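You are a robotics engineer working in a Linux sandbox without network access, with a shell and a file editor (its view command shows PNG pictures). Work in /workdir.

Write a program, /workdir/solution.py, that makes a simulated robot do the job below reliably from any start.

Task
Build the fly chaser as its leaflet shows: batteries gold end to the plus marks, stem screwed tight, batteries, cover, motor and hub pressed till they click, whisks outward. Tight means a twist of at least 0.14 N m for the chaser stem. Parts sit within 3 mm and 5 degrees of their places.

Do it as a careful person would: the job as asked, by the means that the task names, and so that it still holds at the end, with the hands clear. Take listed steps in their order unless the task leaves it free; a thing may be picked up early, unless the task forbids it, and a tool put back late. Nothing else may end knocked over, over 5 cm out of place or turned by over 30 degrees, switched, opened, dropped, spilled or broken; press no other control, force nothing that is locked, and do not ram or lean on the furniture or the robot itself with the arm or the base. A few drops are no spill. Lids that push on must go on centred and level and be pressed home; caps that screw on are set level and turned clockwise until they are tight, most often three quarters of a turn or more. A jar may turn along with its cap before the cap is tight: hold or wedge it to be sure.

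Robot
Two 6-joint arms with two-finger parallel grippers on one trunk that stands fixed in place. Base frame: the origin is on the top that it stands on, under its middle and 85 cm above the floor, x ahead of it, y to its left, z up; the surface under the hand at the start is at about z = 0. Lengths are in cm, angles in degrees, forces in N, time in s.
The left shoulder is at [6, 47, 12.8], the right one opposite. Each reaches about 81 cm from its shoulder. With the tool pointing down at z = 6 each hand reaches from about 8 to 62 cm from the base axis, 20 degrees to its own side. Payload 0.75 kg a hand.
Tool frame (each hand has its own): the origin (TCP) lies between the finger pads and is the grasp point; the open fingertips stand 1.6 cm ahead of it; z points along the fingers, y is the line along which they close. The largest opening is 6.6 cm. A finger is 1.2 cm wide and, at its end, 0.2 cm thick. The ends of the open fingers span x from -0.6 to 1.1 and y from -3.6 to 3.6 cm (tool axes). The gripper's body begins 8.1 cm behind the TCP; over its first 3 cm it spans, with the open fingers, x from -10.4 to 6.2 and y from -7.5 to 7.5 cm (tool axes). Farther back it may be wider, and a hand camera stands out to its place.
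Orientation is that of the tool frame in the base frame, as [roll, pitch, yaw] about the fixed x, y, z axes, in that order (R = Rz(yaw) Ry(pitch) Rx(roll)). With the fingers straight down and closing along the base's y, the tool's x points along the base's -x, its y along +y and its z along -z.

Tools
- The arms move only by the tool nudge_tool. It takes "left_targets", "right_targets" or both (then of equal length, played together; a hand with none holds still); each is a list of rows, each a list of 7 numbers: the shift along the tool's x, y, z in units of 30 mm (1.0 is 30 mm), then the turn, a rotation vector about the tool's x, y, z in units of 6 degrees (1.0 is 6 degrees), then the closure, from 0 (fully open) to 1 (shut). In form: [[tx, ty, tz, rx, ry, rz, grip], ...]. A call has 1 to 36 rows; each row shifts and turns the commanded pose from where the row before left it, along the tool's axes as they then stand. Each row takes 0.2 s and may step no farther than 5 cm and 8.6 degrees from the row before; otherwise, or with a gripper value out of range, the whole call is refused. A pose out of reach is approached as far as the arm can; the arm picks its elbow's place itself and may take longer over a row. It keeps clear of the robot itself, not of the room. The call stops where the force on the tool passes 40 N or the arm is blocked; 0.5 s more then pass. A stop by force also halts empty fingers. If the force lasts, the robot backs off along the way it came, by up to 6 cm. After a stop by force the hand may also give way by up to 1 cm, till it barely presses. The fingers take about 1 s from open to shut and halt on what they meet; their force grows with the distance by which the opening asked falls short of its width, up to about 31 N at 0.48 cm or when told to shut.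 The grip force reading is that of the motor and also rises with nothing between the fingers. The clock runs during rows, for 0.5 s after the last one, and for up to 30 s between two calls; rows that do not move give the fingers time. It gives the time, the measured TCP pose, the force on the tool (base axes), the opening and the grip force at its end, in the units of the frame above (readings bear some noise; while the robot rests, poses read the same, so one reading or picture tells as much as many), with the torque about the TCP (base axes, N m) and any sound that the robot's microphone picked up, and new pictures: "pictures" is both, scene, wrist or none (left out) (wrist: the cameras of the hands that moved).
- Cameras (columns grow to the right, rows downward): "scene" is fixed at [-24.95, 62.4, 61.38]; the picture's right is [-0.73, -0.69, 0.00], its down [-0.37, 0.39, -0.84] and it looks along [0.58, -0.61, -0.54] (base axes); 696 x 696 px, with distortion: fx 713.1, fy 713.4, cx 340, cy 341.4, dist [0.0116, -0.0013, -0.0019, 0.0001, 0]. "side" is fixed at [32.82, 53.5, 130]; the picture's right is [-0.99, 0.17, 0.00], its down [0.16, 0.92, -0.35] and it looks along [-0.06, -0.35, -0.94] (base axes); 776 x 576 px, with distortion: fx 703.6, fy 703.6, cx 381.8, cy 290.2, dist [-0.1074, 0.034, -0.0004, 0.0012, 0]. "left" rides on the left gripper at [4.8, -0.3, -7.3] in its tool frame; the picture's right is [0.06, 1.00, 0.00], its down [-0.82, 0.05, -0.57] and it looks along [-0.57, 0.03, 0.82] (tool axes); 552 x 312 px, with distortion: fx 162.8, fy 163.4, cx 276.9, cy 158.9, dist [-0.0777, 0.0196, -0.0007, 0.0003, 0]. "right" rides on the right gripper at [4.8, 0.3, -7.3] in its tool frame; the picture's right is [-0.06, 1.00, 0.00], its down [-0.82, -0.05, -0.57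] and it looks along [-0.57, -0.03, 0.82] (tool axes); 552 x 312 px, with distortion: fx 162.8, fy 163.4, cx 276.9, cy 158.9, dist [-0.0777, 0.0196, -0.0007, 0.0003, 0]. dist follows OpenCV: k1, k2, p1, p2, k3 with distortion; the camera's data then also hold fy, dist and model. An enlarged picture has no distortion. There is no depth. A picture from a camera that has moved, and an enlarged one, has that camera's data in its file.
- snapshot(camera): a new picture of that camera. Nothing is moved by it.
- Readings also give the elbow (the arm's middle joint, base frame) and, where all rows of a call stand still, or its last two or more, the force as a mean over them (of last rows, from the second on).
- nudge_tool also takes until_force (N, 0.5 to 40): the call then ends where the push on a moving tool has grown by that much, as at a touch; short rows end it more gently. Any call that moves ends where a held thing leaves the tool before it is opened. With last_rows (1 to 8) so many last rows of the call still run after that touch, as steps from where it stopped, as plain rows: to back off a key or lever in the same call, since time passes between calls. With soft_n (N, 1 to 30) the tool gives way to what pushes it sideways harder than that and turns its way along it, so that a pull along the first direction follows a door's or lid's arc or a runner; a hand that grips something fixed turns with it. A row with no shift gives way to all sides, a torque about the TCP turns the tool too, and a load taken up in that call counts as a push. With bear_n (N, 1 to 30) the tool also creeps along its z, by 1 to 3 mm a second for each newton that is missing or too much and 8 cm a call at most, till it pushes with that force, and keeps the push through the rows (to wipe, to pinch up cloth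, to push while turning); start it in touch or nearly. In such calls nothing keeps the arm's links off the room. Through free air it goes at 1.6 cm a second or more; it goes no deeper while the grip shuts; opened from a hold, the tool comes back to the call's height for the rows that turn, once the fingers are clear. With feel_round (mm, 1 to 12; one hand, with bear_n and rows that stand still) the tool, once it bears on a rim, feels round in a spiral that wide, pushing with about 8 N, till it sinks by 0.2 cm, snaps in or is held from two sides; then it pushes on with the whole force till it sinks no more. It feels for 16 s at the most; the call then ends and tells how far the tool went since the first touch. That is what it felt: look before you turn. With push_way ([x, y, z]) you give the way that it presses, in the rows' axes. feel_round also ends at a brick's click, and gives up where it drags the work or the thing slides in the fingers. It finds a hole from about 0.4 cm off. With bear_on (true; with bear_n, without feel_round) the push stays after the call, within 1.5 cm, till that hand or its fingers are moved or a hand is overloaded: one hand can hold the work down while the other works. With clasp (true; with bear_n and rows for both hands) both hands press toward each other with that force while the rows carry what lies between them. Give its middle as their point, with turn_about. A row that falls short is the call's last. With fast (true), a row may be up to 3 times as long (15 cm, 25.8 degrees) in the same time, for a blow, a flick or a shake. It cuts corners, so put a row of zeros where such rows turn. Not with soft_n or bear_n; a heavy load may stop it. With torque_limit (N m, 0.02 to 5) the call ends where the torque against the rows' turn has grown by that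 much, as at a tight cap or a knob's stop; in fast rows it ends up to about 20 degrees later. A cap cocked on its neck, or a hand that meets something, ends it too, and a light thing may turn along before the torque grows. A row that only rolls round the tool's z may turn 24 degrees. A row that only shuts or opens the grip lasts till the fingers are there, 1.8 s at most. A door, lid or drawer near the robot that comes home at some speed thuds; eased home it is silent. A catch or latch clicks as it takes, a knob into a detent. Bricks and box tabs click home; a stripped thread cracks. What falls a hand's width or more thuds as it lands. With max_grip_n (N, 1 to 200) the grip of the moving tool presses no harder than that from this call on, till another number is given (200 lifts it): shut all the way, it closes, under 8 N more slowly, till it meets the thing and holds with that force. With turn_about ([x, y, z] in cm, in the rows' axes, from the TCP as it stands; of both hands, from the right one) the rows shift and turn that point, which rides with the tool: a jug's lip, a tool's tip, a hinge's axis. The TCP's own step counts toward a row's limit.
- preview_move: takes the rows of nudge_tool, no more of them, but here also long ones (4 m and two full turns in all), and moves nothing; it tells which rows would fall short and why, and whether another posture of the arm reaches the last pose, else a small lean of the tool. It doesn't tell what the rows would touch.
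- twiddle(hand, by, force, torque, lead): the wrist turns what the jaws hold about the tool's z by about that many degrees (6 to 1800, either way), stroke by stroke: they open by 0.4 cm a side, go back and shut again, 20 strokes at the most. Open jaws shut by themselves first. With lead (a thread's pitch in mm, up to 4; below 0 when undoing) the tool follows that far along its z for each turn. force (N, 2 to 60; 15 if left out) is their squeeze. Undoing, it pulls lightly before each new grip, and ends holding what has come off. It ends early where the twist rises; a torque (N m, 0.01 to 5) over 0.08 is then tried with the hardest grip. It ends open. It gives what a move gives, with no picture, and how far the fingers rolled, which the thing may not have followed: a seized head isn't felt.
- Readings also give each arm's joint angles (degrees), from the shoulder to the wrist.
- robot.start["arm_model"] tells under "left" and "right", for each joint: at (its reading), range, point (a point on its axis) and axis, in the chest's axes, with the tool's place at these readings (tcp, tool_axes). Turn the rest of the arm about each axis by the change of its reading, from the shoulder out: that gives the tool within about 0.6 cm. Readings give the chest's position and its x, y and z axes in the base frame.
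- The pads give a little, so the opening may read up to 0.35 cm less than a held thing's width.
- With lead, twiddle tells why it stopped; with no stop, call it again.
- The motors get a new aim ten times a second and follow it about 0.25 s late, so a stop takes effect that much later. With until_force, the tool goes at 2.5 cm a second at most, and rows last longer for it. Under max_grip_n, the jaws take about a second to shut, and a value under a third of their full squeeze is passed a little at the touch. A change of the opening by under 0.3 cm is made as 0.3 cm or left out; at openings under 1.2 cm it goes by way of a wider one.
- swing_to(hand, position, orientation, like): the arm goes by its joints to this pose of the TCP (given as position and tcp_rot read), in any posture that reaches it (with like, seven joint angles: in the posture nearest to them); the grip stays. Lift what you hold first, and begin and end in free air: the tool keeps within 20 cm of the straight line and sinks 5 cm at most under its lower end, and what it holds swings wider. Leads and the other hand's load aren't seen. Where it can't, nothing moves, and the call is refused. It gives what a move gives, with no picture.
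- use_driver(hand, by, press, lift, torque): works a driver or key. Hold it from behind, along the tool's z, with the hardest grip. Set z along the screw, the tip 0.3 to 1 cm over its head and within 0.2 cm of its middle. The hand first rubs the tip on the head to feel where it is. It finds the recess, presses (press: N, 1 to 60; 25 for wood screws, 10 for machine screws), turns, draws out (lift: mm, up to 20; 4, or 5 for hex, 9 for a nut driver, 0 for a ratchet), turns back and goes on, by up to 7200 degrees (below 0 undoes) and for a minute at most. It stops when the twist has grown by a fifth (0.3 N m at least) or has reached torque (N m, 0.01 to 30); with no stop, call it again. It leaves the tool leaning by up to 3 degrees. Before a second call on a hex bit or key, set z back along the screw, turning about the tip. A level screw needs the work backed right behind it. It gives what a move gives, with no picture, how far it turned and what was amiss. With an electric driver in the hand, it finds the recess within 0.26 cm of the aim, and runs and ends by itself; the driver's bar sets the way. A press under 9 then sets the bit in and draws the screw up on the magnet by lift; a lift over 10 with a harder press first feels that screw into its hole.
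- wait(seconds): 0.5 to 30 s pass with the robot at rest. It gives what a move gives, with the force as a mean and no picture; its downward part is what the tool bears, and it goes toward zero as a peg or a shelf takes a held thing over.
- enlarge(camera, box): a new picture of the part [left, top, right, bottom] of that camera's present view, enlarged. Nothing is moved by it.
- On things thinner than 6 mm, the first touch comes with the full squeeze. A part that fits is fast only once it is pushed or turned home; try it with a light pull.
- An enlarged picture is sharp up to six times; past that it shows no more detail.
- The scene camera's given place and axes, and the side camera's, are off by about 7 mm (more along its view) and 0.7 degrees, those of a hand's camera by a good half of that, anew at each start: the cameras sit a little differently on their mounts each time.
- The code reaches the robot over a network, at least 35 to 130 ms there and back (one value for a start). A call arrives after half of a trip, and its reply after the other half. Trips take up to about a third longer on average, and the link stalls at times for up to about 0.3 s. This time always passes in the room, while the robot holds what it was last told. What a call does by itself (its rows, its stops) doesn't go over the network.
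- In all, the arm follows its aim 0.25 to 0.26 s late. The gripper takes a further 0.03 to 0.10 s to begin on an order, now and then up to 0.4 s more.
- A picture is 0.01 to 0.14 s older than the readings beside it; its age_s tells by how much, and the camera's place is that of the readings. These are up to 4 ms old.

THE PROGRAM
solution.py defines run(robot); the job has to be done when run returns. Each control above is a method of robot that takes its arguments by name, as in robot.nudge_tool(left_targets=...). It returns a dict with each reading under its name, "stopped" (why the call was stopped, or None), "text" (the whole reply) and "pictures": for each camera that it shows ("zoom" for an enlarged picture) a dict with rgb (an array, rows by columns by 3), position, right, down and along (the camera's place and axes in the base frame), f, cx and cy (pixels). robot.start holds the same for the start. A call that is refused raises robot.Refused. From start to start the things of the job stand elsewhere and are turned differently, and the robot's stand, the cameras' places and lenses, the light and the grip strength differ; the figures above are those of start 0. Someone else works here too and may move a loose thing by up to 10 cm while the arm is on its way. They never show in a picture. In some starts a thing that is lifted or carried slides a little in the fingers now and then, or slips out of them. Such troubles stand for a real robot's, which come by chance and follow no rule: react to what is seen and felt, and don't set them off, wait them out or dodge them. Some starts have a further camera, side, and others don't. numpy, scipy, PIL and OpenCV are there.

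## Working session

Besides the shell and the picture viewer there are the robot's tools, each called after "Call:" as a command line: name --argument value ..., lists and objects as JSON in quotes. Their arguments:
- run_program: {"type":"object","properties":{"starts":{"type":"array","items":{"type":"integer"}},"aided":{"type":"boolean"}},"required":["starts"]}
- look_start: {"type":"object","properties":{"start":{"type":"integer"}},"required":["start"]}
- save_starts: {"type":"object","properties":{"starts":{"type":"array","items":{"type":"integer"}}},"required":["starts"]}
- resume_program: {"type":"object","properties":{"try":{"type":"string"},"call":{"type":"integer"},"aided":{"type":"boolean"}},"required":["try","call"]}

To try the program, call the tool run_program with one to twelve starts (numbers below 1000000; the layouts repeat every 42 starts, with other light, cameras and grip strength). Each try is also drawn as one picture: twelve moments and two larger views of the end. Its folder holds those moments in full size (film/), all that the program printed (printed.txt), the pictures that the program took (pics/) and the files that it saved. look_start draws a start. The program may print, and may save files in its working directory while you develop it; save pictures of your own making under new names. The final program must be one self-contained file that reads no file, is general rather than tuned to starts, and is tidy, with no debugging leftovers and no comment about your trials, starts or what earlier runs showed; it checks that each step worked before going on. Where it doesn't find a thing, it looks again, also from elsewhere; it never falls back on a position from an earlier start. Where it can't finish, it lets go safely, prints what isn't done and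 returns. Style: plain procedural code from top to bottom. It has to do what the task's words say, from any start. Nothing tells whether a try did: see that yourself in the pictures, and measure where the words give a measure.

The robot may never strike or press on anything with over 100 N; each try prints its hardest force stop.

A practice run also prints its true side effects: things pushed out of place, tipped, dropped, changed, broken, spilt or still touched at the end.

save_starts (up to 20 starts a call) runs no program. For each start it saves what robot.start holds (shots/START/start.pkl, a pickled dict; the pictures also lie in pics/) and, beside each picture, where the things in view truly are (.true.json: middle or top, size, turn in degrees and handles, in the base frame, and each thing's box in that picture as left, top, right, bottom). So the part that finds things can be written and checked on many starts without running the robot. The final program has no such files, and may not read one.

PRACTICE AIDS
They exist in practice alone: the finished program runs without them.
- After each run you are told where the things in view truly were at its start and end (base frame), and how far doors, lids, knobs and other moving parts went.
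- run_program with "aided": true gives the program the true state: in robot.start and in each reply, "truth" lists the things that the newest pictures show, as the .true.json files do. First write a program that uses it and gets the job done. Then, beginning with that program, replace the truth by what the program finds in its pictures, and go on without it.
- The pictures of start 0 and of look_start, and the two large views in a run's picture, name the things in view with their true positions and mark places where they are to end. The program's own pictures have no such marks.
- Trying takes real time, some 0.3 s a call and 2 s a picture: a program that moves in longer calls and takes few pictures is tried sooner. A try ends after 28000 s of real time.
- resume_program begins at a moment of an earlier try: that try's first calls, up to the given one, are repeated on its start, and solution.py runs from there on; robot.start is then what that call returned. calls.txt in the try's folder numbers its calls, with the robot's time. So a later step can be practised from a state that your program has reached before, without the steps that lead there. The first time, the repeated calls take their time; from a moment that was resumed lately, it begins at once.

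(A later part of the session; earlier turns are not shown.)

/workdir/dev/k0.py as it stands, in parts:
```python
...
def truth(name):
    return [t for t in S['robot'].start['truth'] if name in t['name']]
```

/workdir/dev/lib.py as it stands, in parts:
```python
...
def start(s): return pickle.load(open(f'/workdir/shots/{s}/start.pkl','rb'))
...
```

```bash
cd /workdir && cat src/c_fit.py src/d_arm.py
```

```text
# ---------------------------------------------------------------------------
# Fitting the shapes to the edges in pictures
# ---------------------------------------------------------------------------

def project(view, points):
    """Pixels and depths of world points in a view."""
    c = apply(inv(view['T']), points)
    depth = c[..., 2]
    return c[..., :2] / np.maximum(depth, 0.3)[..., None] * view['f'] + view['c'], depth


def rays(view, pixels):
    """World directions through pixels, scaled to a depth of 1."""
    d = (np.asarray(pixels, float) - view['c']) / view['f']
    return np.concatenate([d, np.ones_like(d[..., :1])], -1) @ view['T'][:3, :3].T


def in_picture(view, pixels, margin=0):
    height, width = view['rgb'].shape[:2]
    return ((pixels > margin) & (pixels < [width - 1 - margin, height - 1 - margin])).all(-1)


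def likeness(rgb, paint):
    """How well colours suit a paint, from 0 to 1."""
    r, g, b = np.moveaxis(rgb.astype(np.float32), -1, 0)
    top = np.maximum(np.maximum(r, g), b)
    scale = top + 12
    vivid = (top - np.minimum(np.minimum(r, g), b)) / scale
    if paint == TEAL:
        return ramp((np.minimum(g, b) - r) / scale, 0.08, 0.24) * ramp(abs(g - b) / scale, 0.36, 0.22) * ramp(top, 18, 40)
    if paint == RED:
        return ramp((r - g - 1.5 * np.maximum(g - b, 0)) / scale, 0.12, 0.34) * ramp((b - g) / scale, 0.17, 0.08)
    if paint == PINK:
        return ramp((r - g) / scale, 0.1, 0.26) * ramp((b - g) / scale, 0.02, 0.11) * ramp(top, 25, 55)
    if paint == BLUE:
        return ramp((b - np.maximum(r, g)) / scale, 0.1, 0.3)
    if paint == GOLD:
        return ramp((g - b) / scale, 0.2, 0.42) * ramp((r - g) / scale, -0.05, 0.05) * ramp(top, 25, 60)
    if paint == BLACK:
        return ramp(top, 125, 65) * ramp(vivid * scale, 55, 25)
    if paint == WHITE:
        return ramp(top, 45, 120) * ramp(vivid, 0.42, 0.22)
    if paint == WOOD:
        return ramp((r - b) / scale, 0.1, 0.24) * ramp((g - b) / scale, 0.04, 0.12) * ramp((r - g) / scale, 0.0, 0.07)
    if paint == GREEN:
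        return ramp((g - np.maximum(r, b)) / scale, 0.1, 0.25)
    if paint == HOLE:
        return ramp(top, 190, 110)
    return np.full(top.shape, 0.6, np.float32)


def cast(shape, T, origin, directions):
    """Where rays first meet a shape: their depths and the solids that they meet."""
    origin = apply(inv(T), origin)
    directions = (directions @ T[:3, :3]).astype(np.float32)
    depth = np.full(len(directions), np.inf)
    solid = np.full(len(directions), -1)
    facing = np.zeros((len(directions), 3))
    to_balls = shape['balls'][:, :3] - origin
    along = unit(directions) @ to_balls.T
    near = norm(to_balls) ** 2 - along ** 2 < shape['balls'][:, 3] ** 2
    for k in np.flatnonzero(near.any(0)):
        rows, planes = np.flatnonzero(near[:, k]), shape['planes'][k]
        slope = directions[rows] @ planes[:, :3].T + np.float32(1e-9)
        t = (-planes[:, 3] - planes[:, :3] @ origin).astype(np.float32) / slope
        enter = np.where(slope < 0, t, -np.inf)
        face = enter.argmax(1)
        enter = enter[np.arange(len(rows)), face]
        hit = (enter < np.where(slope > 0, t, np.inf).min(1)) & (enter > 0) & (enter < depth[rows])
        depth[rows[hit]], solid[rows[hit]], facing[rows[hit]] = enter[hit], k, planes[face[hit], :3]
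    return depth, solid, facing @ T[:3, :3].T


def cast_all(bodies, origin, directions):
    """Depth, paint and surface normal of what rays meet first among the bodies."""
    depth = np.full(len(directions), np.inf)
    paint = np.full(len(directions), NOTHING)
    facing = np.zeros((len(directions), 3))
    for body in bodies:
        d, solid, n = cast(body['shape'], body['T'], origin, directions)
        hit = d < depth
        depth[hit], paint[hit], facing[hit] = d[hit], body['shape']['paint'][solid[hit]], n[hit]
    return depth, paint, facing


def outline(view, body, bodies, count):
    """Points on a body's visible edges, with the paints on both sides of them."""
    shape, T, eye = body['shape'], body['T'], view['T'][:3, 3]
    ends = shape['points'][shape['edges']]
    front = np.einsum('ijk,ik->ij', shape['sides'], apply(inv(T), eye) - ends[:, 0]) > 0
    edge = np.flatnonzero((front[:, 0] != front[:, 1]) | (front.all(1) & shape['sharp']))
    px, depth = project(view, apply(T, ends[edge]))
    size = np.array(view['rgb'].shape[1::-1])
    length = norm(np.diff(np.clip(px, 0, size), axis=1)[:, 0]).clip(0, 1e4) * (depth.min(1) > 1)
    full = norm(px[:, 1] - px[:, 0]).clip(0, 4000) * (length > 0)
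    spacing = max(length.sum() / count, 2.5)
    marks = np.arange(spacing / 2, full.sum(), spacing)
    which = np.searchsorted(np.cumsum(full), marks)
    part = (np.cumsum(full)[which] - marks) / full[which]
    edge, across = edge[which], unit(px[which, 1] - px[which, 0]) @ [[0, 1], [-1, 0]]
    local = ends[edge, 0] + part[:, None] * (ends[edge, 1] - ends[edge, 0])
    px, depth = project(view, apply(T, local))
    keep = in_picture(view, px, 4)
    edge, part, across, local, px, depth = (a[keep] for a in (edge, part, across, local, px, depth))
    looks = rays(view, np.concatenate([px, px - 2 * across, px + 2 * across]))
    d, paint, facing = (np.split(a, 3) for a in cast_all(bodies, eye, looks))
    same = paint[1] == paint[2]
    with np.errstate(invalid='ignore'):
        crease = (np.sum(facing[1] * facing[2], 1) < 0.6) | (abs(d[1] - d[2]) > 0.8)
    keep = (d[0] > depth - 0.04) & (~same | (crease & (paint[1] != NOTHING) & (paint[1] != BLACK)))
    keep &= (paint[1] != HIDDEN) & (paint[2] != HIDDEN)
    return dict(edge=edge[keep], part=part[keep], local=local[keep], px=px[keep], across=across[keep],
                paints=np.column_stack(paint[1:])[keep])


def edge_scores(view, line, reach):
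    """Adds to an outline where, and how clearly, fitting edges lie across it."""
    steps = np.arange(-reach - 4, reach + 5)
    grid = line['px'][:, None] + steps[None, :, None] * line['across'][:, None]
    along = (line['across'] @ [[0, 1], [-1, 0]])[:, None]
    colour = sum(cv2.remap(view['rgb'], (grid + k * along).astype(np.float32), None, cv2.INTER_LINEAR,
                           borderMode=cv2.BORDER_REPLICATE) for k in (-1, 0, 1)) / 3
    change = norm(colour[:, 2:] - colour[:, :-2])
    before, here, after = change[:, 2:-4], change[:, 3:-3], change[:, 4:-2]
    sides = (colour[:, 1:-7] + colour[:, 2:-6]) / 2, (colour[:, 6:-2] + colour[:, 7:-1]) / 2
    score = (here > before) * (here >= after) * here ** 2 / (here ** 2 + (6 + 0.05 * norm(colour[:, 4:-4])) ** 2)
    for k in (0, 1):
        own, other = line['paints'][:, k], line['paints'][:, 1 - k]
        for paint in np.unique(own[own != NOTHING]):
            rows = own == paint
            score[rows] *= 0.03 + 0.97 * likeness(sides[k][rows], paint)
            rows &= other != paint
            score[rows] *= 1 - (0.85 if paint in PLAIN else 0.3) * likeness(sides[1 - k][rows], paint)
    score[line['paints'][:, 0] == line['paints'][:, 1]] *= 0.5
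    line['score'] = score
    line['offset'] = steps[4:-4] + np.clip(0.5 * (after - before) / (2 * here - before - after + 1e-6), -0.5, 0.5)


def pull(view, body, line, blur):
    """How far each outline point is from the picture's edge, and how sure that is."""
    world = apply(body['T'], line['local'])
    px, depth = project(view, world)
    off = line['offset'] - np.sum((px - line['px']) * line['across'], 1)[:, None]
    weight = line['score'] * np.exp(-0.5 * (off / blur) ** 2)
    weight *= weight / (weight.max(1, keepdims=True) + 1e-9)
    total = weight.sum(1)
    slope = np.column_stack([line['across'] * view['f'], -np.sum(line['across'] * (px - view['c']), 1)])
    slope = slope / np.maximum(depth, 1)[:, None] @ view['T'][:3, :3].T
    return (weight * off).sum(1) / (total + 1e-9), total / (total + 0.25), slope, world


def spread(shift_cm, turn_deg, R=np.eye(3)):
    """The information matrix of a pose that is known to so many cm and degrees along the axes of R."""
    both = np.kron(np.eye(2), R)
    return both @ np.diag(np.r_[np.ones(3) * shift_cm, np.ones(3) * turn_deg] ** -2.0) @ both.T


def best_slide(line, reach):
    """The shift in the picture that lays an outline best on the edges."""
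    slides = np.mgrid[-reach:reach + 1:2, -reach:reach + 1:2].reshape(2, -1).T
    slides = slides[norm(slides) <= reach]
    score = cv2.blur(cv2.dilate(line['score'], np.ones((1, 5))), (5, 1))
    columns = np.rint(line['across'] @ slides.T).astype(int) + reach
    total = np.take_along_axis(score, columns, 1).sum(0)
    return slides[np.argmax(total * (1 - 0.15 * (norm(slides) / reach) ** 2))]


def fit(views, bodies, reach=12, rigs=(), count=260):
    """Moves the bodies that have an 'info', and the rigs that carry the views, till edges and shapes agree.

    Bodies with 'used' take part, the others only hide things.  Each used body gets a 'match' from 0 to 1."""
    used = [b for b in bodies if b.get('used', 'info' in b)]
    free = [b for b in bodies if 'info' in b] + list(rigs)
    slot = {id(node): slice(6 * k, 6 * k + 6) for k, node in enumerate(free)}
    priors = [node.get('prior', node['T']) for node in free]
    mounts = [inv(v['rig']['T']) @ v['T'] if id(v.get('rig')) in slot else None for v in views]
    lines, H = [], np.zeros((6 * len(free),) * 2)
    for width in [w for w in (reach, reach // 2) if w > 7] + [6, 4]:
        lines = [(v, b, outline(v, b, bodies + v.get('hiders', []), count)) for v in views for b in used]
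        lines = [entry for entry in lines if len(entry[2]['px']) > 3]
        for view, body, line in lines:
            edge_scores(view, line, width)
        for blur in np.geomspace(width / 2, max(width / 6, 0.9), 5 if free else 0):
            H, push = np.zeros((6 * len(free),) * 2), np.zeros(6 * len(free))
            for view, body, line in lines:
                error, weight, slope, world = pull(view, body, line, blur)
                J = np.zeros((len(error), len(push)))
                for node, sign in ((body, 1), (view.get('rig'), -1)):
                    if id(node) in slot:
                        J[:, slot[id(node)]] = sign * np.c_[slope, np.radians(np.cross(world - node['T'][:3, 3], slope))]
                weight = weight / (0.6 * blur) ** 2 / np.sqrt(max(weight.sum() / 12, 1))
                H += J.T @ (J * weight[:, None])
                push += J.T @ (error * weight)
            for node, prior in zip(free, priors):
                H[slot[id(node)], slot[id(node)]] += node['info']
                push[slot[id(node)]] += node['info'] @ gap(node['T'], prior)
            step = np.linalg.solve(H, push)
            for node in free:
                node['T'] = moved(node['T'], step[slot[id(node)]])
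            for view, mount in zip(views, mounts):
                if mount is not None:
                    view['T'] = view['rig']['T'] @ mount
    for body in used:
        sure = [pull(v, b, line, 1.2)[1] for v, b, line in lines if b is body]
        body['seen'] = sum(map(len, sure))
        body['match'] = np.mean(np.concatenate(sure)) / 0.8 if sure else 0.0
    for node in free:
        node['cov'] = np.linalg.inv(H)[slot[id(node)], slot[id(node)]]
    return lines


def slide_to(view, body, bodies, reach):
    """Shifts a body across the view to where its outline matches best."""
    line = outline(view, body, bodies + view.get('hiders', []), 200)
    if len(line['px']) > 5:
        edge_scores(view, line, reach)
        depth = project(view, apply(body['T'], line['local']))[1].mean()
        body['T'] = shift(view['T'][:3, :2] @ best_slide(line, reach) * depth / view['f']) @ body['T']


# ---------------------------------------------------------------------------
# The arms: kinematics and clearance
# ---------------------------------------------------------------------------

HANDS = ('left', 'right')
OTHER = dict(left='right', right='left')
SHOULDER = dict(left=np.array([6, 47, 12.8]), right=np.array([6, -47, 12.8]))
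SIGNS = dict(left=np.array([-1, 1, 1, -1, 1, -1]), right=np.ones(6))
LOWEST, HIGHEST = np.array([-175, -104, 2, -175, -105, -175]), np.array([175, 70, 178, 175, 126, 175])
UPPER_ARM, FOREARM, HAND_LENGTH = np.array([5.955, 0, 30]), 30.0, 19.98
MOUNTS = dict(left=pose(rot([-28.05, -26.48, 83.54]), (4.77, -0.27, -7.37)),
              right=pose(rot([-26.78, -28.58, 90.17]), (4.8, 0.27, -7.37)))
FULL_OPENING = 6.6


def hinge(axis, degrees):
    """Turns about the axis with this number, as a stack of poses."""
    i, j = (axis + 1) % 3, (axis + 2) % 3
    T = np.zeros(np.shape(degrees) + (4, 4)) + np.eye(4)
    T[..., i, i] = T[..., j, j] = np.cos(np.radians(degrees))
    T[..., j, i] = np.sin(np.radians(degrees))
    T[..., i, j] = -T[..., j, i]
    return T


def links(hand, joints):
    """The poses of upper arm, forearm and tool, for one set of joint angles or many."""
    a = np.moveaxis(joints * SIGNS[hand], -1, 0)
    upper = shift(SHOULDER[hand]) @ hinge(2, a[0]) @ hinge(1, a[1])
    fore = upper @ shift(UPPER_ARM) @ hinge(1, a[2])
    return upper, fore, fore @ shift(FOREARM * Z) @ hinge(2, a[3]) @ hinge(1, a[4]) @ hinge(2, a[5]) @ shift(HAND_LENGTH * Z)


def tool_at(hand, joints):
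    return links(hand, joints)[2]


def joints_for(hand, T, near=None):
    """Joint angles for tool poses, with the wrist least twisted or nearest to a posture; nan where out of reach."""
    x, y, z = np.moveaxis(T[..., :3, 3] - HAND_LENGTH * T[..., :3, 2] - SHOULDER[hand], -1, 0)
    upper, kink = norm(UPPER_ARM), np.arctan2(UPPER_ARM[0], UPPER_ARM[2])
    cos = (x ** 2 + y ** 2 + z ** 2 - upper ** 2 - FOREARM ** 2) / (2 * upper * FOREARM)
    bend = np.arccos(np.where(abs(cos) < 1, cos, np.nan))
    lean = np.arctan2(np.hypot(x, y), z) - np.arctan2(FOREARM * np.sin(bend), upper + FOREARM * cos)
    arm = np.degrees([np.arctan2(y, x), lean - kink, bend + kink])
    M = hinge(1, -arm[1] - arm[2]) @ hinge(2, -arm[0]) @ T
    both = [np.stack([*arm, *np.degrees([np.arctan2(k * M[..., 1, 2], k * M[..., 0, 2]), k * np.arccos(M[..., 2, 2].clip(-1, 1)),
                                         np.arctan2(k * M[..., 2, 1], -k * M[..., 2, 0])])], -1) * SIGNS[hand] for k in BOTH]
    cost = [abs(q[..., 3:4]) if near is None else abs(q - near)[..., 3:5].sum(-1, keepdims=True) for q in both]
    return np.where(cost[0] < cost[1], *both)


def joint_room(joints):
    """Degrees that a posture keeps from the joints' stops and from the straight elbow."""
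    room = np.minimum(np.minimum(joints - LOWEST, HIGHEST - joints).min(-1), joints[..., 2] - 22)
    return np.nan_to_num(room, nan=-99)


def ball_row(a, b, radius, count):
    return np.column_stack([np.linspace(a, b, count), np.full(count, radius)])


FINGER_BALLS = np.concatenate([ball_row((x0, y, z), (x1, y, z), r, 4) for x0, x1, y, z, r in (
    (-0.4, 0.85, 0.1, 1.48, 0.1), (-0.4, 0.9, 0.18, 1.0, 0.17), (-0.4, 0.9, 0.3, 0.45, 0.26), (-0.45, 0.9, 0.47, -0.2, 0.36),
    (-0.6, 0.95, 0.7, -1.0, 0.5), (-0.8, 1.05, 0.97, -2.0, 0.65), (-1.1, 1.4, 1.3, -3.2, 0.85), (-1.6, 1.7, 1.6, -4.8, 1.15),
    (-0.7, 0.7, 1.9, -6.8, 1.4))])
HAND_BALLS = np.concatenate([
    ball_row((-1.0, -6.1, -9.3), (-1.0, 6.1, -9.3), 1.7, 7), ball_row((1.0, -6.1, -9.3), (1.0, 6.1, -9.3), 1.7, 7),
    ball_row((0, 0, -12.2), (0, 0, -20), 3.5, 4), ball_row((3.2, 0, -9), (5, 0, -8), 1.3, 2),
    ball_row((-6.7, -1.2, -12), (-6.7, 1.2, -12), 1.9, 2), ball_row((-8.9, -1.2, -10.8), (-8.9, 1.2, -10.8), 1.9, 2),
    ball_row((-4, 0, -12), (-4, 0, -12), 1.8, 1)])
FOREARM_BALLS = np.concatenate([ball_row((0, 0, 0), (0, 0, 0), 5, 1), ball_row((0, 0, 4), (0, 0, 27), 3.9, 7)])
UPPER_BALLS = ball_row((0, 0, 14), (0, 0, 30), 3.6, 5)
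FINGERS = 2 * len(FINGER_BALLS)


def carried(T, balls):
    """Balls, given in the frame of a pose or of a stack of poses, in the world."""
    middles = balls[:, :3] @ np.swapaxes(T[..., :3, :3], -1, -2) + T[..., None, :3, 3]
    return np.concatenate([middles, np.broadcast_to(balls[:, 3:], middles.shape[:-1] + (1,))], -1)


def hand_balls(opening):
    return np.concatenate([(FINGER_BALLS + [0, opening / 2, 0, 0]) * [1, k, 1, 1] for k in BOTH] + [HAND_BALLS])


def arm_balls(hand, joints, tool_balls):
    """Balls that cover an arm, beginning with those that ride on its tool."""
    upper, fore, tool = links(hand, joints)
    return np.concatenate([carried(tool, tool_balls), carried(fore, FOREARM_BALLS), carried(upper, UPPER_BALLS)], -2)


def off_box(points, low, high):
    out = np.maximum(low - points, points - high)
    return norm(np.maximum(out, 0)) + np.minimum(out.max(-1), 0)


def clearance(balls, bodies, most=4.0):
    """How far each ball is from the bodies, less the leeway that a body asks for."""
    flat = balls.reshape(-1, 4).astype(np.float32)
    room = np.full(len(flat), most, np.float32)
    for body in bodies:
        radii = flat[:, 3] + np.float32(body.get('leeway', 0))
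        if 'balls' in body:
            local, middles = flat[:, :3], body['balls'][:, :3]
            rows = np.flatnonzero(off_box(local, middles.min(0) - 5, middles.max(0) + 5) - radii < room)
            apart = cdist(local[rows], middles) - body['balls'][:, 3]
            room[rows] = np.minimum(room[rows], apart.min(1) - radii[rows])
            continue
        bounds = body['shape']['bounds']
        local = apply(inv(body['T']), flat[:, :3]).astype(np.float32)
        near = np.flatnonzero(off_box(local, bounds[:, 0].min(0), bounds[:, 1].max(0)) - radii < room)
        for (low, high), planes in zip(bounds, body['shape']['planes']) if len(near) else ():
            apart = off_box(local[near], low, high) - radii[near]
            close = apart < room[near]
            rows = near[close]
            outside = (local[rows] @ planes[:, :3].T + planes[:, 3]).max(1) - radii[rows]
            room[rows] = np.minimum(room[rows], np.maximum(apart[close], outside))
    return room.reshape(balls.shape[:-1])
```

```bash
cd /workdir && cat src/e_move.py dev/lib.py solution.py
```

```text
# ---------------------------------------------------------------------------
# Moving.  Poses and postures are the true ones: the readings plus the offsets found by calibration.
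# ---------------------------------------------------------------------------

STICTION = np.array([0.28, 0.65, 0.52, 0.12, 0.08, 0.35])
state = {}


class Trouble(Exception):
    """A step did not work."""


def begin(robot):
    state.clear()
    state.update(robot=robot, reading=robot.start, things=[], random=np.random.default_rng(0))
    for hand in HANDS:
        state[hand] = dict(offsets=np.zeros(6), mount=MOUNTS[hand].copy(), closure=0.0, held=None, command=None, way=np.zeros(6))


def read_tool(hand):
    reading = state['reading']
    return pose(Rotation.from_euler('xyz', reading[hand + '_tcp_rot'], degrees=True).as_matrix(), reading[hand + '_position'])


def read_joints(hand):
    """The joint readings, sharpened by the finer reading of the tool's place."""
    joints = np.delete(state['reading'][hand + '_joint angles'], 2)
    miss = read_tool(hand)[:3, 3] - tool_at(hand, joints)[:3, 3]
    return joints + np.linalg.lstsq(jacobian(hand, joints)[:3], miss, rcond=0.05)[0]


def jacobian(hand, joints, point=(0, 0, 0)):
    """The shift of a point on the tool, and the tool's turn, per degree of each joint."""
    T = tool_at(hand, joints) @ shift(point)
    return np.column_stack([gap(T, near @ shift(point)) for near in tool_at(hand, joints + 0.01 * np.eye(6))]) / 0.01


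def posture(hand):
    return read_joints(hand) + state[hand]['offsets']


def tool(hand):
    return tool_at(hand, posture(hand))


def opening(hand):
    return state['reading'][hand + '_opening']


def call(control, **arguments):
    """Uses a control of the robot and keeps the readings, and the places of held things, up to date."""
    before = {hand: read_joints(hand) for hand in HANDS}
    reply = getattr(state['robot'], control)(**arguments)
    state['reading'] = reply
    for hand in HANDS:
        arm, went = state[hand], read_joints(hand) - before[hand]
        arm['way'] = np.where(abs(went) > 0.12, np.sign(went), arm['way'])
        if reply['stopped']:
            arm['command'] = None
        if arm['held'] is not None:
            arm['held']['T'] = tool(hand) @ arm['held']['in_hand']
    return reply


def swing(hand, joints):
    """Goes to a posture along a straight line in joint space."""
    command = joints - state[hand]['offsets']
    T = tool_at(hand, command)
    reply = call('swing_to', hand=hand, position=T[:3, 3].tolist(), like=np.insert(command, 2, 0).tolist(),
                 orientation=Rotation.from_matrix(T[:3, :3]).as_euler('xyz', degrees=True).tolist())
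    if not reply['stopped']:
        state[hand]['command'] = command
    return reply


def send(hand, commands, **options):
    """Runs through commanded joint angles, one row for each."""
    arm = state[hand]
    poses = tool_at(hand, np.vstack([arm['command'], commands]))
    steps = np.linalg.inv(poses[:-1]) @ poses[1:]
    rows = [[*(D[:3, 3] / 3).tolist(), *(rotvec(D) / 6).tolist(), arm['closure']] for D in steps]
    arm['way'] = np.clip(arm['way'] + (commands[-1] - arm['command']) / STICTION, -1, 1)
    arm['command'] = commands[-1]
    return call('nudge_tool', pictures='none', **{hand + '_targets': rows}, **options)


def follow(hand, postures, **options):
    """Follows postures closely: each joint's command leads by its stiction in the way that it is going."""
    arm = state[hand]
    if arm['command'] is None:
        arm['command'], arm['way'] = read_joints(hand), np.zeros(6)
    now = last = posture(hand)
    way, commands = arm['way'], []
    for joints in postures:
        going = abs(joints - last) > 0.08
        way, last = np.where(going, np.sign(joints - last), way), np.where(going, joints, last)
        commands.append(arm['command'] + joints - now + STICTION * (way - arm['way']))
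    return send(hand, np.array(commands), **options)


def line_of(A, B, pace):
    """Evenly spaced poses from A, which is left out, to B."""
    step = gap(A, B)
    count = int(min(max(norm(step[:3]) / pace, norm(step[3:]) / 6), 35)) + 1
    return np.array([moved(A, step * k / count) for k in range(1, count + 1)])


def glide(hand, T, pace=1.5, **options):
    """Moves the tool along a straight line, by so many cm a row."""
    postures = joints_for(hand, line_of(tool(hand), T, pace), posture(hand))
    if joint_room(postures).min() < 0:
        raise Trouble('the way is out of reach')
    return follow(hand, postures, **options)


def settle(hand, T, point=(0, 0, 0), within=0.04, way=Z):
    """Brings a point on the tool to where it is at pose T; across a way, the light wrist joints make up the last of the miss."""
    across = np.eye(3) - np.outer(way, way)
    for _ in range(6):
        now = posture(hand)
        miss = gap(tool(hand) @ shift(point), T @ shift(point))
        if norm(across @ miss[:3]) < within and abs(miss[:3] @ way) < 0.15 and norm(miss[3:]) < 0.9:
            break
        step = joints_for(hand, T, now) - now
        if abs(miss[:3] @ way) < 0.15 and norm(miss[3:]) < 0.9 and abs(step[3:5]).max() < 0.7 and norm(miss[:3]) < 0.2:
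            step = np.zeros(6)
            step[3:5] = np.linalg.lstsq(across @ jacobian(hand, now, point)[:3, 3:5], across @ miss[:3], rcond=0.2)[0]
        follow(hand, [now + step])
        state.setdefault('trace', []).append(np.r_[miss, step, posture(hand) - now])
"""dev helpers: loads the src modules"""
import glob,pickle,json,time,sys,os
for _f in sorted(glob.glob('/workdir/src/*.py')): exec(compile(open(_f).read(),_f,'exec'))
np.set_printoptions(precision=2,suppress=True,linewidth=200)
_s=open('/workdir/dev/shapes_p.py').read()
exec(_s[_s.index('def mkview'):])
ALL=pickle.load(open('/workdir/dev/truth.pkl','rb'))
def undist(p):
    K=np.array([[p['f'],0,p['cx']],[0,p['fy'],p['cy']],[0,0,1]]);K2=K.copy();K2[1,1]=p['f']
    return {**p,'rgb':cv2.undistort(p['rgb'],K,np.array(p['dist']),None,K2)}
def start(s): return pickle.load(open(f'/workdir/shots/{s}/start.pkl','rb'))
def crop(v,P,r,n=480):
    px,d=project(v,P);k=n/2/(r*v['f']/d)
    M=np.array([[k,0,n/2-k*px[0]],[0,k,n/2-k*px[1]]])
    return dict(v,rgb=cv2.warpAffine(v['rgb'],M,(n,n),flags=cv2.INTER_CUBIC),f=v['f']*k,c=v['c']*k+M[:,2])
def rd_tool(h,r): return pose(Rotation.from_euler('xyz',r[h+'_tcp_rot'],degrees=True).as_matrix(),r[h+'_position'])
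def rd_q(h,r): return np.delete(r[h+'_joint angles'],2)
def tr(things,name): return [t for t in things if t['name']==name]
def room_from_truth(th):
    B=[make_body('table',np.eye(4)),make_body('trunk',np.eye(4))]
    for n,k in(('board','small parts board'),('leaflet','fly chaser leaflet'),('scale','market dial scale')):
        for t in tr(th,k):B.append(make_body(n,pose(rot((t['yaw']+90)*Z),[*t['centre'][:2],0])))
    B.append(make_body('printer',B[2]['T']@shift(26.1,41,0)))
    for t in tr(th,'chaser stem'):B.append(make_body('stem',shift(*t['centre'][:2],.8)))
    for t in tr(th,'fly chaser base'):B.append(make_body('base',pose(rot(t['yaw']*Z),[*t['centre'][:2],.8])))
    for t in tr(th,'battery cover'):B.append(make_body('cover',pose(rot(t['yaw']*Z),[*t['centre'][:2],.8])))
    return B
def plot(series,xl,yl,w=300,h=220,grid=(1,.5),line=False):
    im=np.full((h,w,3),255,np.uint8);f=lambda x,y:(int((x-xl[0])/(xl[1]-xl[0])*w),int(h-(y-yl[0])/(yl[1]-yl[0])*h))
    for x in np.arange(np.ceil(xl[0]/grid[0]),xl[1]/grid[0])*grid[0]:cv2.line(im,f(x,yl[0]),f(x,yl[1]),(120,)*3 if x==0 else(220,)*3)
    for y in np.arange(np.ceil(yl[0]/grid[1]),yl[1]/grid[1])*grid[1]:cv2.line(im,f(xl[0],y),f(xl[1],y),(120,)*3 if y==0 else(220,)*3)
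    for (xs,ys),c in zip(series,[(255,0,0),(0,0,255),(0,160,0),(0,160,200),(200,0,200),(0,0,0)]*9):
        P=[f(x,y) for x,y in zip(xs,ys) if np.isfinite(x+y)]
        for p in P:cv2.circle(im,p,2,c,-1)
        if line and P:cv2.polylines(im,[np.array(P)],False,c)
    return cv2.rectangle(im,(0,0),(w-1,h-1),(0,0,0))
exec(open('/workdir/dev/lib.py').read())
def run(robot):
    begin(robot);rng=np.random.default_rng(1)
    swing('right',joints_for('right',pose(rot(180*Y),(24,-40,28))))
    h='left';out=[]
    for k in range(16):
        T=pose(rot(rng.uniform(-60,120)*Z)@rot(180*Y),(rng.uniform(18,28),rng.uniform(3,20),rng.uniform(10,20)))
        swing(h,joints_for(h,shift(0,0,5)@T));a=gap(tool(h),shift(0,0,5)@T)
        glide(h,T);state['trace']=[];settle(h,T);b=gap(tool(h),T)
        call('wait',seconds=1);c=gap(tool(h),T)
        glide(h,shift(0,0,-.8)@T,.15);d=gap(tool(h),shift(0,0,-.8)@T)
        print(k,'swing',a[:3],'n',len(state['trace']),[round(float(norm(t[:2])),2) for t in state['trace']],'end',b,'wait',c[:3],'down',d[:3])
        out.append(state['trace'])
    pickle.dump(out,open('log.pkl','wb'))
```

```bash
cd /workdir && cat dev/shapes_p.py | sed -n '/def mkview/,$p'; cat dev/cal1.py dev/cal2.py; ls runs runs/011_start24 runs/011_start24/* | head -80; python3 -c "
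import pickle
A=pickle.load(open('dev/truth.pkl','rb'))
print(type(A),len(A))
for t in A[0]: print(t)
"
```

```text
def mkview(p):
    return dict(T=pose(Rotation.from_matrix(np.column_stack([p['right'],p['down'],p['along']])).as_matrix(),p['position']),f=p['f'],c=np.array([p['cx'],p['cy']]),rgb=cv2.GaussianBlur(p['rgb'].astype(np.float32),(0,0),0.7))
def draw(view,bodies,scale=2,lines=None):
    im=cv2.resize(view['rgb'][...,::-1].clip(0,255).astype(np.uint8),None,fx=scale,fy=scale,interpolation=cv2.INTER_CUBIC)
    for b in bodies:
        if not b.get('used','info' in b): continue
        l=outline(view,b,bodies+view.get('hiders',[]),1500)
        if len(l['px'])==0: continue
        edge_scores(view,l,4); e,w,_,_=pull(view,b,l,1.2)
        for p,ww in zip(l['px'],w):
            cv2.circle(im,tuple(np.rint(((p+.5)*scale-.5)*16).astype(int)),14,(0,255,0) if ww>.4 else (255,0,255),-1,cv2.LINE_AA,4)
    return im
def mont(ims,cols,out,w=None):
    if w: ims=[cv2.resize(i,(w,int(i.shape[0]*w/i.shape[1])),interpolation=cv2.INTER_AREA) for i in ims]
    H=max(i.shape[0] for i in ims);W=max(i.shape[1] for i in ims)
    ims=[np.pad(i,((0,H-i.shape[0]),(0,W-i.shape[1]),(0,0))) for i in ims]
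    ims+= [ims[0]*0]*((-len(ims))%cols)
    cv2.imwrite(out,np.vstack([np.hstack(ims[i:i+cols]) for i in range(0,len(ims),cols)]))
def fit_dims(build,par,free,obs,iters=4,width=5,sig=0.15):
    """obs: list of (views, body, others); refines par and the body poses together"""
    par=dict(par); p0=dict(par)
    for it in range(iters):
        sh=make_shape(build(par)); P0=sh['points']
        dP=[(np.concatenate([c for _,c in build({**par,k:par[k]+1e-3})])-P0)/1e-3 for k in free]
        H=np.eye(len(free))/sig**2; g=np.array([(p0[k]-par[k])/sig**2 for k in free]); back=[]
        for views,body,others in obs:
            body['shape']=sh; Js=[];es=[];ws=[]
            for v in views:
                l=outline(v,body,[body]+others+v.get('hiders',[]),900)
                if len(l['px'])<4: continue
                edge_scores(v,l,width*2); e,w,sl,wd=pull(v,body,l,max(1.0,width*(1-it/max(iters-2,1))))
                E=sh['edges'][l['edge']];t=l['part'][:,None]
                Jp=np.column_stack([np.sum(((d[E[:,0]]*(1-t)+d[E[:,1]]*t)@body['T'][:3,:3].T)*sl,1) for d in dP])
                Js.append(np.c_[sl,np.radians(np.cross(wd-body['T'][:3,3],sl)),Jp]);es.append(e);ws.append(w)
            if not Js: continue
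            J=np.vstack(Js);e=np.concatenate(es);w=np.concatenate(ws)/2
            A=J.T@(J*w[:,None]);b=J.T@(e*w);A[:6,:6]+=body['info'];Ai=np.linalg.inv(A[:6,:6])
            H+=A[6:,6:]-A[6:,:6]@Ai@A[:6,6:];g+=b[6:]-A[6:,:6]@Ai@b[:6];back.append((body,Ai,A[:6,6:],b[:6]))
        s=np.linalg.solve(H,g)
        for k,d in zip(free,s):par[k]+=d
        for body,Ai,B,b in back: body['T']=moved(body['T'],Ai@(b-B@s))
    sd=np.sqrt(np.diag(np.linalg.inv(H)))
    print(', '.join(f'{k}={par[k]:.3f}({d:.3f})' for k,d in zip(free,sd)))
    sh=make_shape(build(par))
    for _,body,_ in obs: body['shape']=sh
    return par
np.set_printoptions(precision=2,suppress=True,linewidth=200)
exec(open('/workdir/dev/lib.py').read())
out={}
for s in(24,28,39):
    D=pickle.load(open(f'/workdir/runs/011_start{s}/log.pkl','rb'));L=D['log']
    t=tr(D['start']['truth'],'fly chaser base')[0];TB=pose(rot(t['yaw']*Z),[*t['centre'][:2],.8])
    for h in HANDS:
        e=[e for e in L if e['kind']=='finger' and e['h']==h][0]
        v=mkview(e['pic']);rig=dict(T=MOUNTS[h].copy(),info=spread(.3,.4));v['T']=rig['T'].copy();v['rig']=rig
        f=dict(shape=make_shape(finger_solids(6.6,BLACK)),T=np.eye(4),used=True);fit([v],[f],30,[rig]);fit([v],[f],8,[rig])
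        M=rig['T'];print(s,h,'mount',gap(MOUNTS[h],M),f['match'])
        rows=[]
        for i,e in enumerate(L):
            if e['kind']!='pic' or e['h']!=h:continue
            v=mkview(e['pic']);Tr=rd_tool(h,e['r']);v['T']=Tr@M
            v['hiders']=[dict(shape=make_shape(finger_solids(6.6,HIDDEN)),T=Tr)]
            rig=dict(T=Tr.copy(),info=spread(2,4));v['rig']=rig
            b=make_body('base',TB.copy(),info=spread(2,4));slide_to(v,b,[b],100);fit([v],[b],30);fit([v],[b],12);fit([v],[b],6)
            rows.append(dict(q=rd_q(h,e['r']),cmd=e['cmd'],Tr=Tr,CB=inv(v['T'])@b['T'],B=b['T'],cov=b['cov'],match=b['match'],i=i,prev=L[i-1]['kind']))
        print(len(rows),np.array([r['match'] for r in rows])[:20])
        out[s,h]=dict(rows=rows,M=M,TB=TB)
pickle.dump(out,open('/workdir/dev/cal.pkl','wb'))
exec(open('/workdir/dev/lib.py').read())
from scipy.optimize import least_squares
out=pickle.load(open('/workdir/dev/cal.pkl','rb'))
def grav(h,q):
    """levers (in units of 30 cm) of masses at elbow, wrist, tool about each joint"""
    def heights(q):
        u,f,t=links(h,q);return np.stack([f[...,2,3],t[...,2,3]-20*t[...,2,2],t[...,2,3]-10*t[...,2,2]],-1)
    return -np.stack([(heights(q+d*.01)-heights(q))/np.radians(.01)/30 for d in np.eye(6)],-2)
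def report(name,feats):
    print('==',name)
    for (s,h),o in out.items():
        R=[r for r in o['rows'] if r['match']>.45]
        if len(R)<15: continue
        q=np.array([r['q'] for r in R]);Tr=np.array([r['Tr'] for r in R]);cmd=np.array([r['cmd'] for r in R]);G=grav(h,q)
        F=feats(q,G,cmd) # n x 6 x k
        E=np.linalg.inv(tool_at(h,q))@Tr
        def res(x,w=True):
            T=tool_at(h,q+F@x[12:])@E@moved(o['M'],x[6:12]);B=moved(o['TB'],x[:6])
            g=np.array([gap(B,t@r['CB']) for t,r in zip(T,R)])
            return np.r_[(g/[.1,.1,.1,.25,.25,.25]).ravel(),x[:6]/[.05,.05,.03,.1,.1,.4],x[6:12]/[.2,.2,.2,.4,.4,.4],x[12:]/3] if w else g
        x=least_squares(res,np.zeros(12+F.shape[2]),loss='soft_l1').x;g=res(x,False)
        print(s,h,len(R),'res',1.48*np.median(abs(g),0),'mount',x[6:12],'\n      ',x[12:])
def diag(*vs): return np.concatenate([v[:,:,None]*np.eye(6) for v in vs],2)
tq=lambda G:G@[.6,.5,.8]
if __name__=='__main__':
  report('offsets',lambda q,G,c:diag(np.ones_like(q)))
  report('off+grav',lambda q,G,c:diag(np.ones_like(q),tq(G)))
  report('off+grav+sign',lambda q,G,c:diag(np.ones_like(q),tq(G),np.tanh(tq(G)*30)))
  report('off+grav+dir',lambda q,G,c:diag(np.ones_like(q),tq(G),np.tanh(tq(G)*30),np.clip(c-q,-1,1)))
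  report('off+grav+scale',lambda q,G,c:diag(np.ones_like(q),tq(G),np.tanh(tq(G)*30),(q-q.mean(0))/57))
runs/011_start24/calls.txt
runs/011_start24/film.png
runs/011_start24/log.pkl
runs/011_start24/printed.txt
runs/011_start24/solution.py

runs:
004_start2
005_start22
006_start2
007_start2
008_start10
008_start40
009_start2
010_start24
011_start24
011_start28
011_start39
012_start28

runs/011_start24:
calls.txt
film
film.png
log.pkl
pics
printed.txt
solution.py

runs/011_start24/film:
00_0s.png
01_22s.png
02_39s.png
03_61s.png
04_84s.png
05_107s.png
06_126s.png
07_162s.png
08_205s.png
09_254s.png
10_298s.png
11_368s.png

runs/011_start24/pics:
000_left.json
000_left.png
000_right.json
000_right.png
000_scene.json
000_scene.png
000_side.json
000_side.png
007_zoom.json
007_zoom.png
011_zoom.json
011_zoom.png
015_zoom.json
015_zoom.png
018_zoom.json
018_zoom.png
021_zoom.json
021_zoom.png
024_zoom.json
024_zoom.png
031_zoom.json
031_zoom.png
036_zoom.json
036_zoom.png
039_zoom.json
039_zoom.png
044_zoom.json
044_zoom.png
050_zoom.json
050_zoom.png
054_zoom.json
054_zoom.png
059_zoom.json
059_zoom.png
063_zoom.json
063_zoom.png
<class 'dict'> 42
{'name': 'fly chaser base', 'centre': [23.0, -0.1, 2.8], 'size': [14.6, 9.0, 4.2], 'yaw': -18.0, 'tilt': 2, 'foot_top_z': [0.4, 5.2], 'box': [140, -3, 211, 92]}
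{'name': 'pink fly whisk', 'centre': [33.4, 30.1, 2.0], 'size': [14.7, 2.8, 2.8], 'yaw': 146.0, 'tilt': 90, 'foot_top_z': [0.1, 3.8], 'box': [315, 71, 385, 138]}
{'name': 'pink fly whisk', 'centre': [40.5, 15.7, 2.3], 'size': [14.7, 2.8, 2.8], 'yaw': 116.0, 'tilt': 1, 'foot_top_z': [0.8, 3.9], 'box': [238, 120, 307, 156]}
{'name': 'chaser battery', 'centre': [23.0, 29.3, 1.5], 'size': [5.0, 1.4, 1.5], 'yaw': 61.0, 'tilt': 11, 'foot_top_z': [0.7, 2.4], 'box': [339, 26, 369, 53]}
{'name': 'chaser battery', 'centre': [48.8, 34.0, 0.7], 'size': [5.0, 1.4, 1.5], 'yaw': 117.0, 'tilt': 6, 'foot_top_z': [-0.1, 1.5], 'box': [335, 168, 341, 175]}
{'name': 'battery cover', 'centre': [21.6, -14.0, 2.8], 'size': [7.5, 6.7, 3.9], 'yaw': -156.0, 'tilt': 0, 'foot_top_z': [0.8, 4.7], 'box': [24, -11, 128, 60]}
{'name': 'chaser stem', 'centre': [37.7, -14.0, 7.5], 'size': [2.2, 2.2, 13.4], 'yaw': 90.0, 'tilt': 0, 'foot_top_z': [0.8, 14.2], 'box': [68, 116, 140, 146]}
{'name': 'motor head', 'centre': [46.2, -15.2, 1.6], 'size': [3.4, 3.4, 5.7], 'yaw': 20.0, 'tilt': 90, 'foot_top_z': [-0.4, 3.7]}
{'name': 'red rotor hub', 'centre': [29.5, -22.5, 1.6], 'size': [5.4, 1.8, 1.6], 'yaw': -155.0, 'tilt': 0, 'foot_top_z': [0.8, 2.4], 'box': [44, 61, 91, 97]}
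{'name': 'market dial scale pan', 'centre': [58.4, 22.7, 20.3], 'moves': 'slides', 'axis': [0.0, 0.0, -1.0], 'now': 0.0, 'shut_open': [0.0, 1.6], 'box': [250, 238, 372, 298]}
{'name': 'small parts board', 'centre': [32.2, 1.0, 1.6], 'size': [62.0, 23.0, 3.1], 'yaw': -90.0, 'tilt': 0, 'foot_top_z': [0.0, 3.1], 'box': [-34, 2, 375, 149]}
{'name': 'fly chaser leaflet', 'centre': [58.0, -9.5, 13.3], 'size': [42.0, 19.3, 26.5], 'yaw': -90.0, 'tilt': 0, 'foot_top_z': [0.0, 26.5], 'box': [122, 163, 259, 311]}
{'name': 'market dial scale', 'centre': [58.0, 22.7, 8.5], 'size': [17.0, 16.7, 17.0], 'yaw': -94.0, 'tilt': 0, 'foot_top_z': [0.0, 17.0], 'box': [261, 171, 357, 246]}
{'name': 'cookie can lid', 'centre': [26.5, 38.5, 0.2], 'size': [8.7, 8.7, 0.4], 'yaw': 90.0, 'tilt': 0, 'foot_top_z': [0.0, 0.4], 'box': [371, 37, 422, 92]}
{'name': 'label printer print button', 'centre': [51.0, 39.5, 7.8], 'moves': 'slides', 'axis': [0.0, 0.0, -1.0], 'now': -0.0, 'shut_open': [0.0, 0.2]}
{'name': 'order card', 'centre': [28.0, -37.0, 0.0], 'size': [10.0, 14.0, 0.1], 'yaw': -90.0, 'tilt': 0, 'foot_top_z': [0.0, 0.1], 'box': [-29, 21, 52, 107]}
```

View /workdir/start0/pics/000_scene.png

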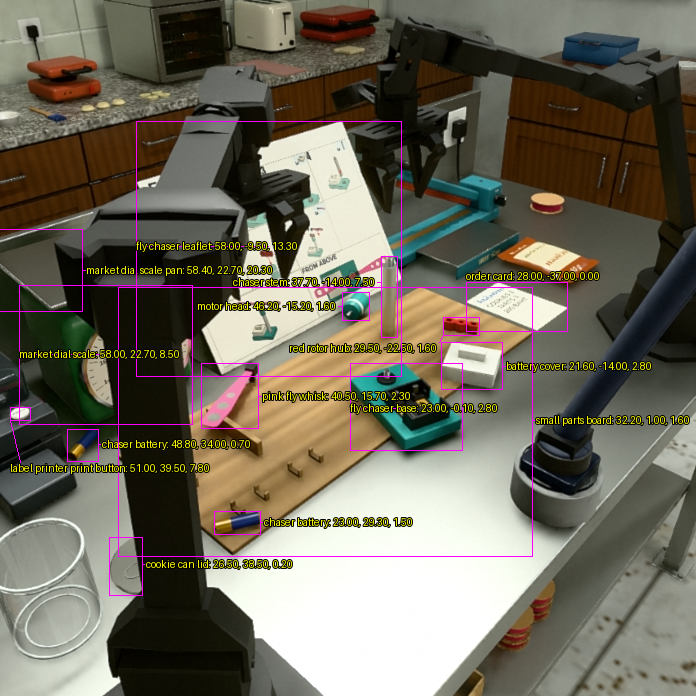

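View /workdir/start0/pics/000_side.png

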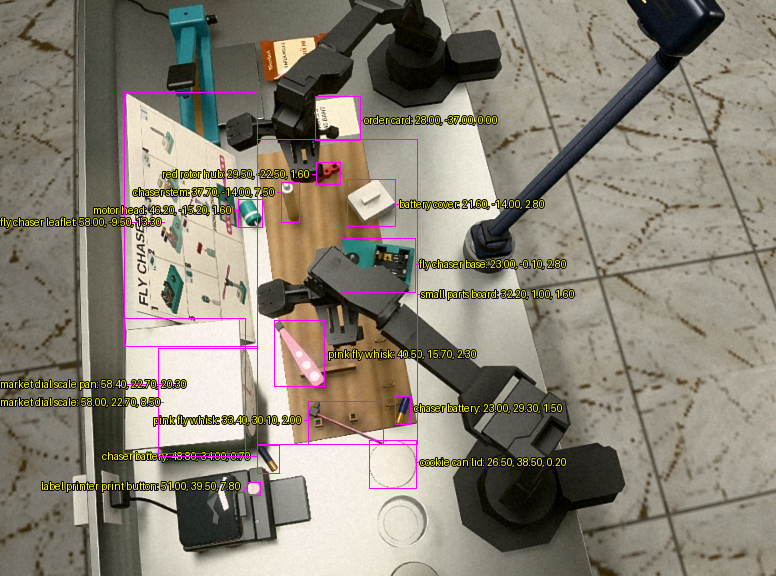

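```bash
cd /workdir && cat runs/011_start24/calls.txt | head -20; python3 - <<'E'
exec(open('/workdir/dev/lib.py').read())
D=pickle.load(open('runs/011_start24/log.pkl','rb'))
e=[e for e in D['log'] if e['kind']=='pic'][0]
print(e.keys()); print({k:v for k,v in e['pic'].items() if k!='rgb'}); print(e['r'].keys())
print(e['r'].get('text'))
for s in range(0,42,4):
    S=start(s); print(s,S['left_position'],S['left_tcp_rot'],S['right_position'],S['right_tcp_rot'],[ (round(S['pictures'][h]['f'],1),S['pictures'][h]['cx'],S['pictures'][h]['cy'],S['pictures'][h]['rgb'].shape) for h in HANDS][0])
E
cat runs/011_start24/solution.py
```

```text
1 1.1 s swing_to
2 2.2 s swing_to
3 3.5 s swing_to
4 4.7 s swing_to
5 5.9 s swing_to
6 6.0 s enlarge
7 7.7 s swing_to
8 9.3 s swing_to
9 10.9 s swing_to
10 11.0 s enlarge
11 12.7 s swing_to
12 14.3 s swing_to
13 14.4 s enlarge
14 16.6 s swing_to
15 16.7 s enlarge
16 18.0 s swing_to
17 19.3 s swing_to
18 19.4 s enlarge
19 20.5 s swing_to
20 21.5 s swing_to
dict_keys(['h', 'cmd', 'kind', 'pic', 'r'])
{'position': array([18.42,  2.93, 23.43]), 'right': array([-0.89, -0.38, -0.26]), 'down': array([-0.47,  0.7 ,  0.54]), 'along': array([-0.02,  0.6 , -0.8 ]), 'f': 339.9, 'cx': 418.0, 'cy': 356.4, 'age_s': 0.13}
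dict_keys(['stopped', 't', 'left_position', 'left_tcp_rot', 'left_force', 'left_ft_torque', 'left_opening', 'left_grip_force', 'left_joint angles', 'left_elbow', 'right_position', 'right_tcp_rot', 'right_force', 'right_ft_torque', 'right_opening', 'right_grip_force', 'right_joint angles', 'right_elbow', 'chest position', 'chest axes'])
None
0 [31.14, 16.74, 24.92] [179.1, -0.8, 179.8] [33.51, -11.2, 26.16] [-179.1, -0.7, -179.6] (162.8, 276.9, 158.9, (312, 552, 3))
4 [36.53, 27.08, 26.67] [179.3, -1.0, 179.9] [28.64, -1.9, 22.37] [-178.8, -0.7, -179.4] (162.8, 276.9, 158.9, (312, 552, 3))
8 [31.2, 27.91, 27.59] [179.3, -0.8, 179.9] [34.25, -7.98, 22.36] [-178.9, -0.8, -179.5] (162.8, 276.9, 158.9, (312, 552, 3))
12 [32.92, 12.72, 22.52] [179.1, -0.8, 179.8] [32.18, -14.41, 22.49] [-179.0, -0.8, -179.6] (162.8, 276.9, 158.9, (312, 552, 3))
16 [30.54, 17.9, 25.09] [179.2, -0.8, 179.8] [26.92, -10.39, 27.47] [-178.9, -0.6, -179.6] (162.8, 276.9, 158.9, (312, 552, 3))
20 [29.77, 19.2, 29.3] [179.1, -0.8, 179.9] [34.45, -6.79, 22.38] [-178.9, -0.8, -179.4] (162.8, 276.9, 158.9, (312, 552, 3))
24 [29.22, 20.02, 26.59] [179.2, -0.7, 179.7] [34.49, -6.68, 22.43] [-178.9, -0.8, -179.5] (162.8, 276.9, 158.9, (312, 552, 3))
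28 [35.39, 22.25, 22.54] [179.2, -1.0, 179.9] [28.46, -4.03, 24.89] [-178.9, -0.6, -179.6] (162.8, 276.9, 158.9, (312, 552, 3))
32 [32.33, 14.18, 22.53] [179.1, -0.8, 179.7] [32.48, -13.66, 22.56] [-179.1, -0.8, -179.6] (162.8, 276.9, 158.9, (312, 552, 3))
36 [31.52, 15.94, 22.58] [179.1, -0.8, 179.7] [33.18, -11.65, 22.49] [-179.0, -0.8, -179.5] (162.8, 276.9, 158.9, (312, 552, 3))
40 [36.03, 21.15, 22.55] [179.1, -1.0, 179.8] [28.07, -6.22, 27.62] [-178.9, -0.7, -179.5] (162.8, 276.9, 158.9, (312, 552, 3))
exec(open('/workdir/dev/lib.py').read())
R={};LOG=[]
def rec(r,h,cmd,kind,pic=None):
    if 'left_position' in r:R['r']=r
    LOG.append(dict(h=h,cmd=cmd,kind=kind,pic=pic,r={k:v for k,v in R['r'].items() if k not in('text','pictures','truth')}))
def sw(robot,h,q):
    q0=rd_q(h,R['r']);n=int(norm(tool_at(h,q)[:3,3]-tool_at(h,q0)[:3,3])/18+abs(q-q0)[:5].max()/70)+1
    for k in range(1,n+1):
        qq=q0+(q-q0)*k/n;T=tool_at(h,qq)
        r=robot.swing_to(hand=h,position=T[:3,3].tolist(),orientation=Rotation.from_matrix(T[:3,:3]).as_euler('xyz',degrees=True).tolist(),like=np.insert(qq,2,0).tolist())
        rec(r,h,qq,'swing')
        if r['stopped']:print(r['stopped'])
def run(robot):
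    R['r']=robot.start;rng=np.random.default_rng(1);B=room_from_truth(robot.start['truth'])
    base=[b for b in B if b['name']=='base'][0];P=apply(base['T'],[0,0,2.5])
    park={h:joints_for(h,pose(rot(180*Y),(24,k*40,28))) for h,k in(('left',1),('right',-1))}
    for h in HANDS:sw(robot,h,park[h])
    for h in HANDS:
        obs=B+[dict(balls=arm_balls(OTHER[h],park[OTHER[h]],hand_balls(6.6)))]
        rec(robot.start,h,None,'finger',robot.enlarge(camera=h,box=[152,88,402,230])['pictures']['zoom']);R['r']=LOG[-2]['r']
        n=0
        for it in range(20000):
            tilt=rng.uniform(0,1)**1.5*80;az=rng.uniform(0,360)
            Rt=rot(tilt*np.array([np.cos(np.radians(az)),np.sin(np.radians(az)),0]))@rot(rng.uniform(0,360)*Z)@rot(180*Y)
            d=rng.uniform(16,36);C=MOUNTS[h];ray=unit(C[:3,:3]@[rng.uniform(-.5,.5),rng.uniform(-.6,-.42),1])
            T=pose(Rt,P-Rt@(C[:3,3]+d*ray));q=joints_for(h,T)
            if joint_room(q)<6:continue
            q0=rd_q(h,R['r'])
            if clearance(arm_balls(h,np.linspace(q0,q,25),hand_balls(6.6)),obs).min()<3:continue
            try: sw(robot,h,q)
            except robot.Refused as e:print('refused',e,q0,q);continue
            v=dict(T=rd_tool(h,R['r'])@C,f=163,c=np.array([276.9,158.9]));px,dd=project(v,P);w=max(46,min(200,163*15/dd))
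            u=np.clip(px,[w,w*.565],[552-w,312-w*.565])
            rec({},h,q,'pic',robot.enlarge(camera=h,box=[int(a) for a in(u[0]-w,u[1]-w*.565,u[0]+w,u[1]+w*.565)])['pictures']['zoom'])
            n+=1
            if n%9==0:
                for k in range(10):
                    qq=q+rng.normal(0,.7,6);A=tool_at(h,LOG[-1]['cmd']);D=inv(A)@tool_at(h,qq)
                    rec(robot.nudge_tool(**{h+'_targets':[[*map(float,D[:3,3]/3),*map(float,rotvec(D)/6),0]]},pictures='none'),h,qq,'row')
                    if k in(3,6,9):rec({},h,qq,'pic',robot.enlarge(camera=h,box=[int(a) for a in(u[0]-w,u[1]-w*.565,u[0]+w,u[1]+w*.565)])['pictures']['zoom'])
            if n>=45:break
        for it in range(2000):
            q0=rd_q(h,R['r']);mid=q0 if it==0 else (q0+park[h])/2+rng.normal(0,15,6)
            if joint_room(mid)>5 and clearance(arm_balls(h,np.r_[np.linspace(q0,mid,20),np.linspace(mid,park[h],20)],hand_balls(6.6)),obs).min()>2:break
        sw(robot,h,mid);sw(robot,h,park[h])
    pickle.dump(dict(log=LOG,start=robot.start),open('log.pkl','wb'))
```

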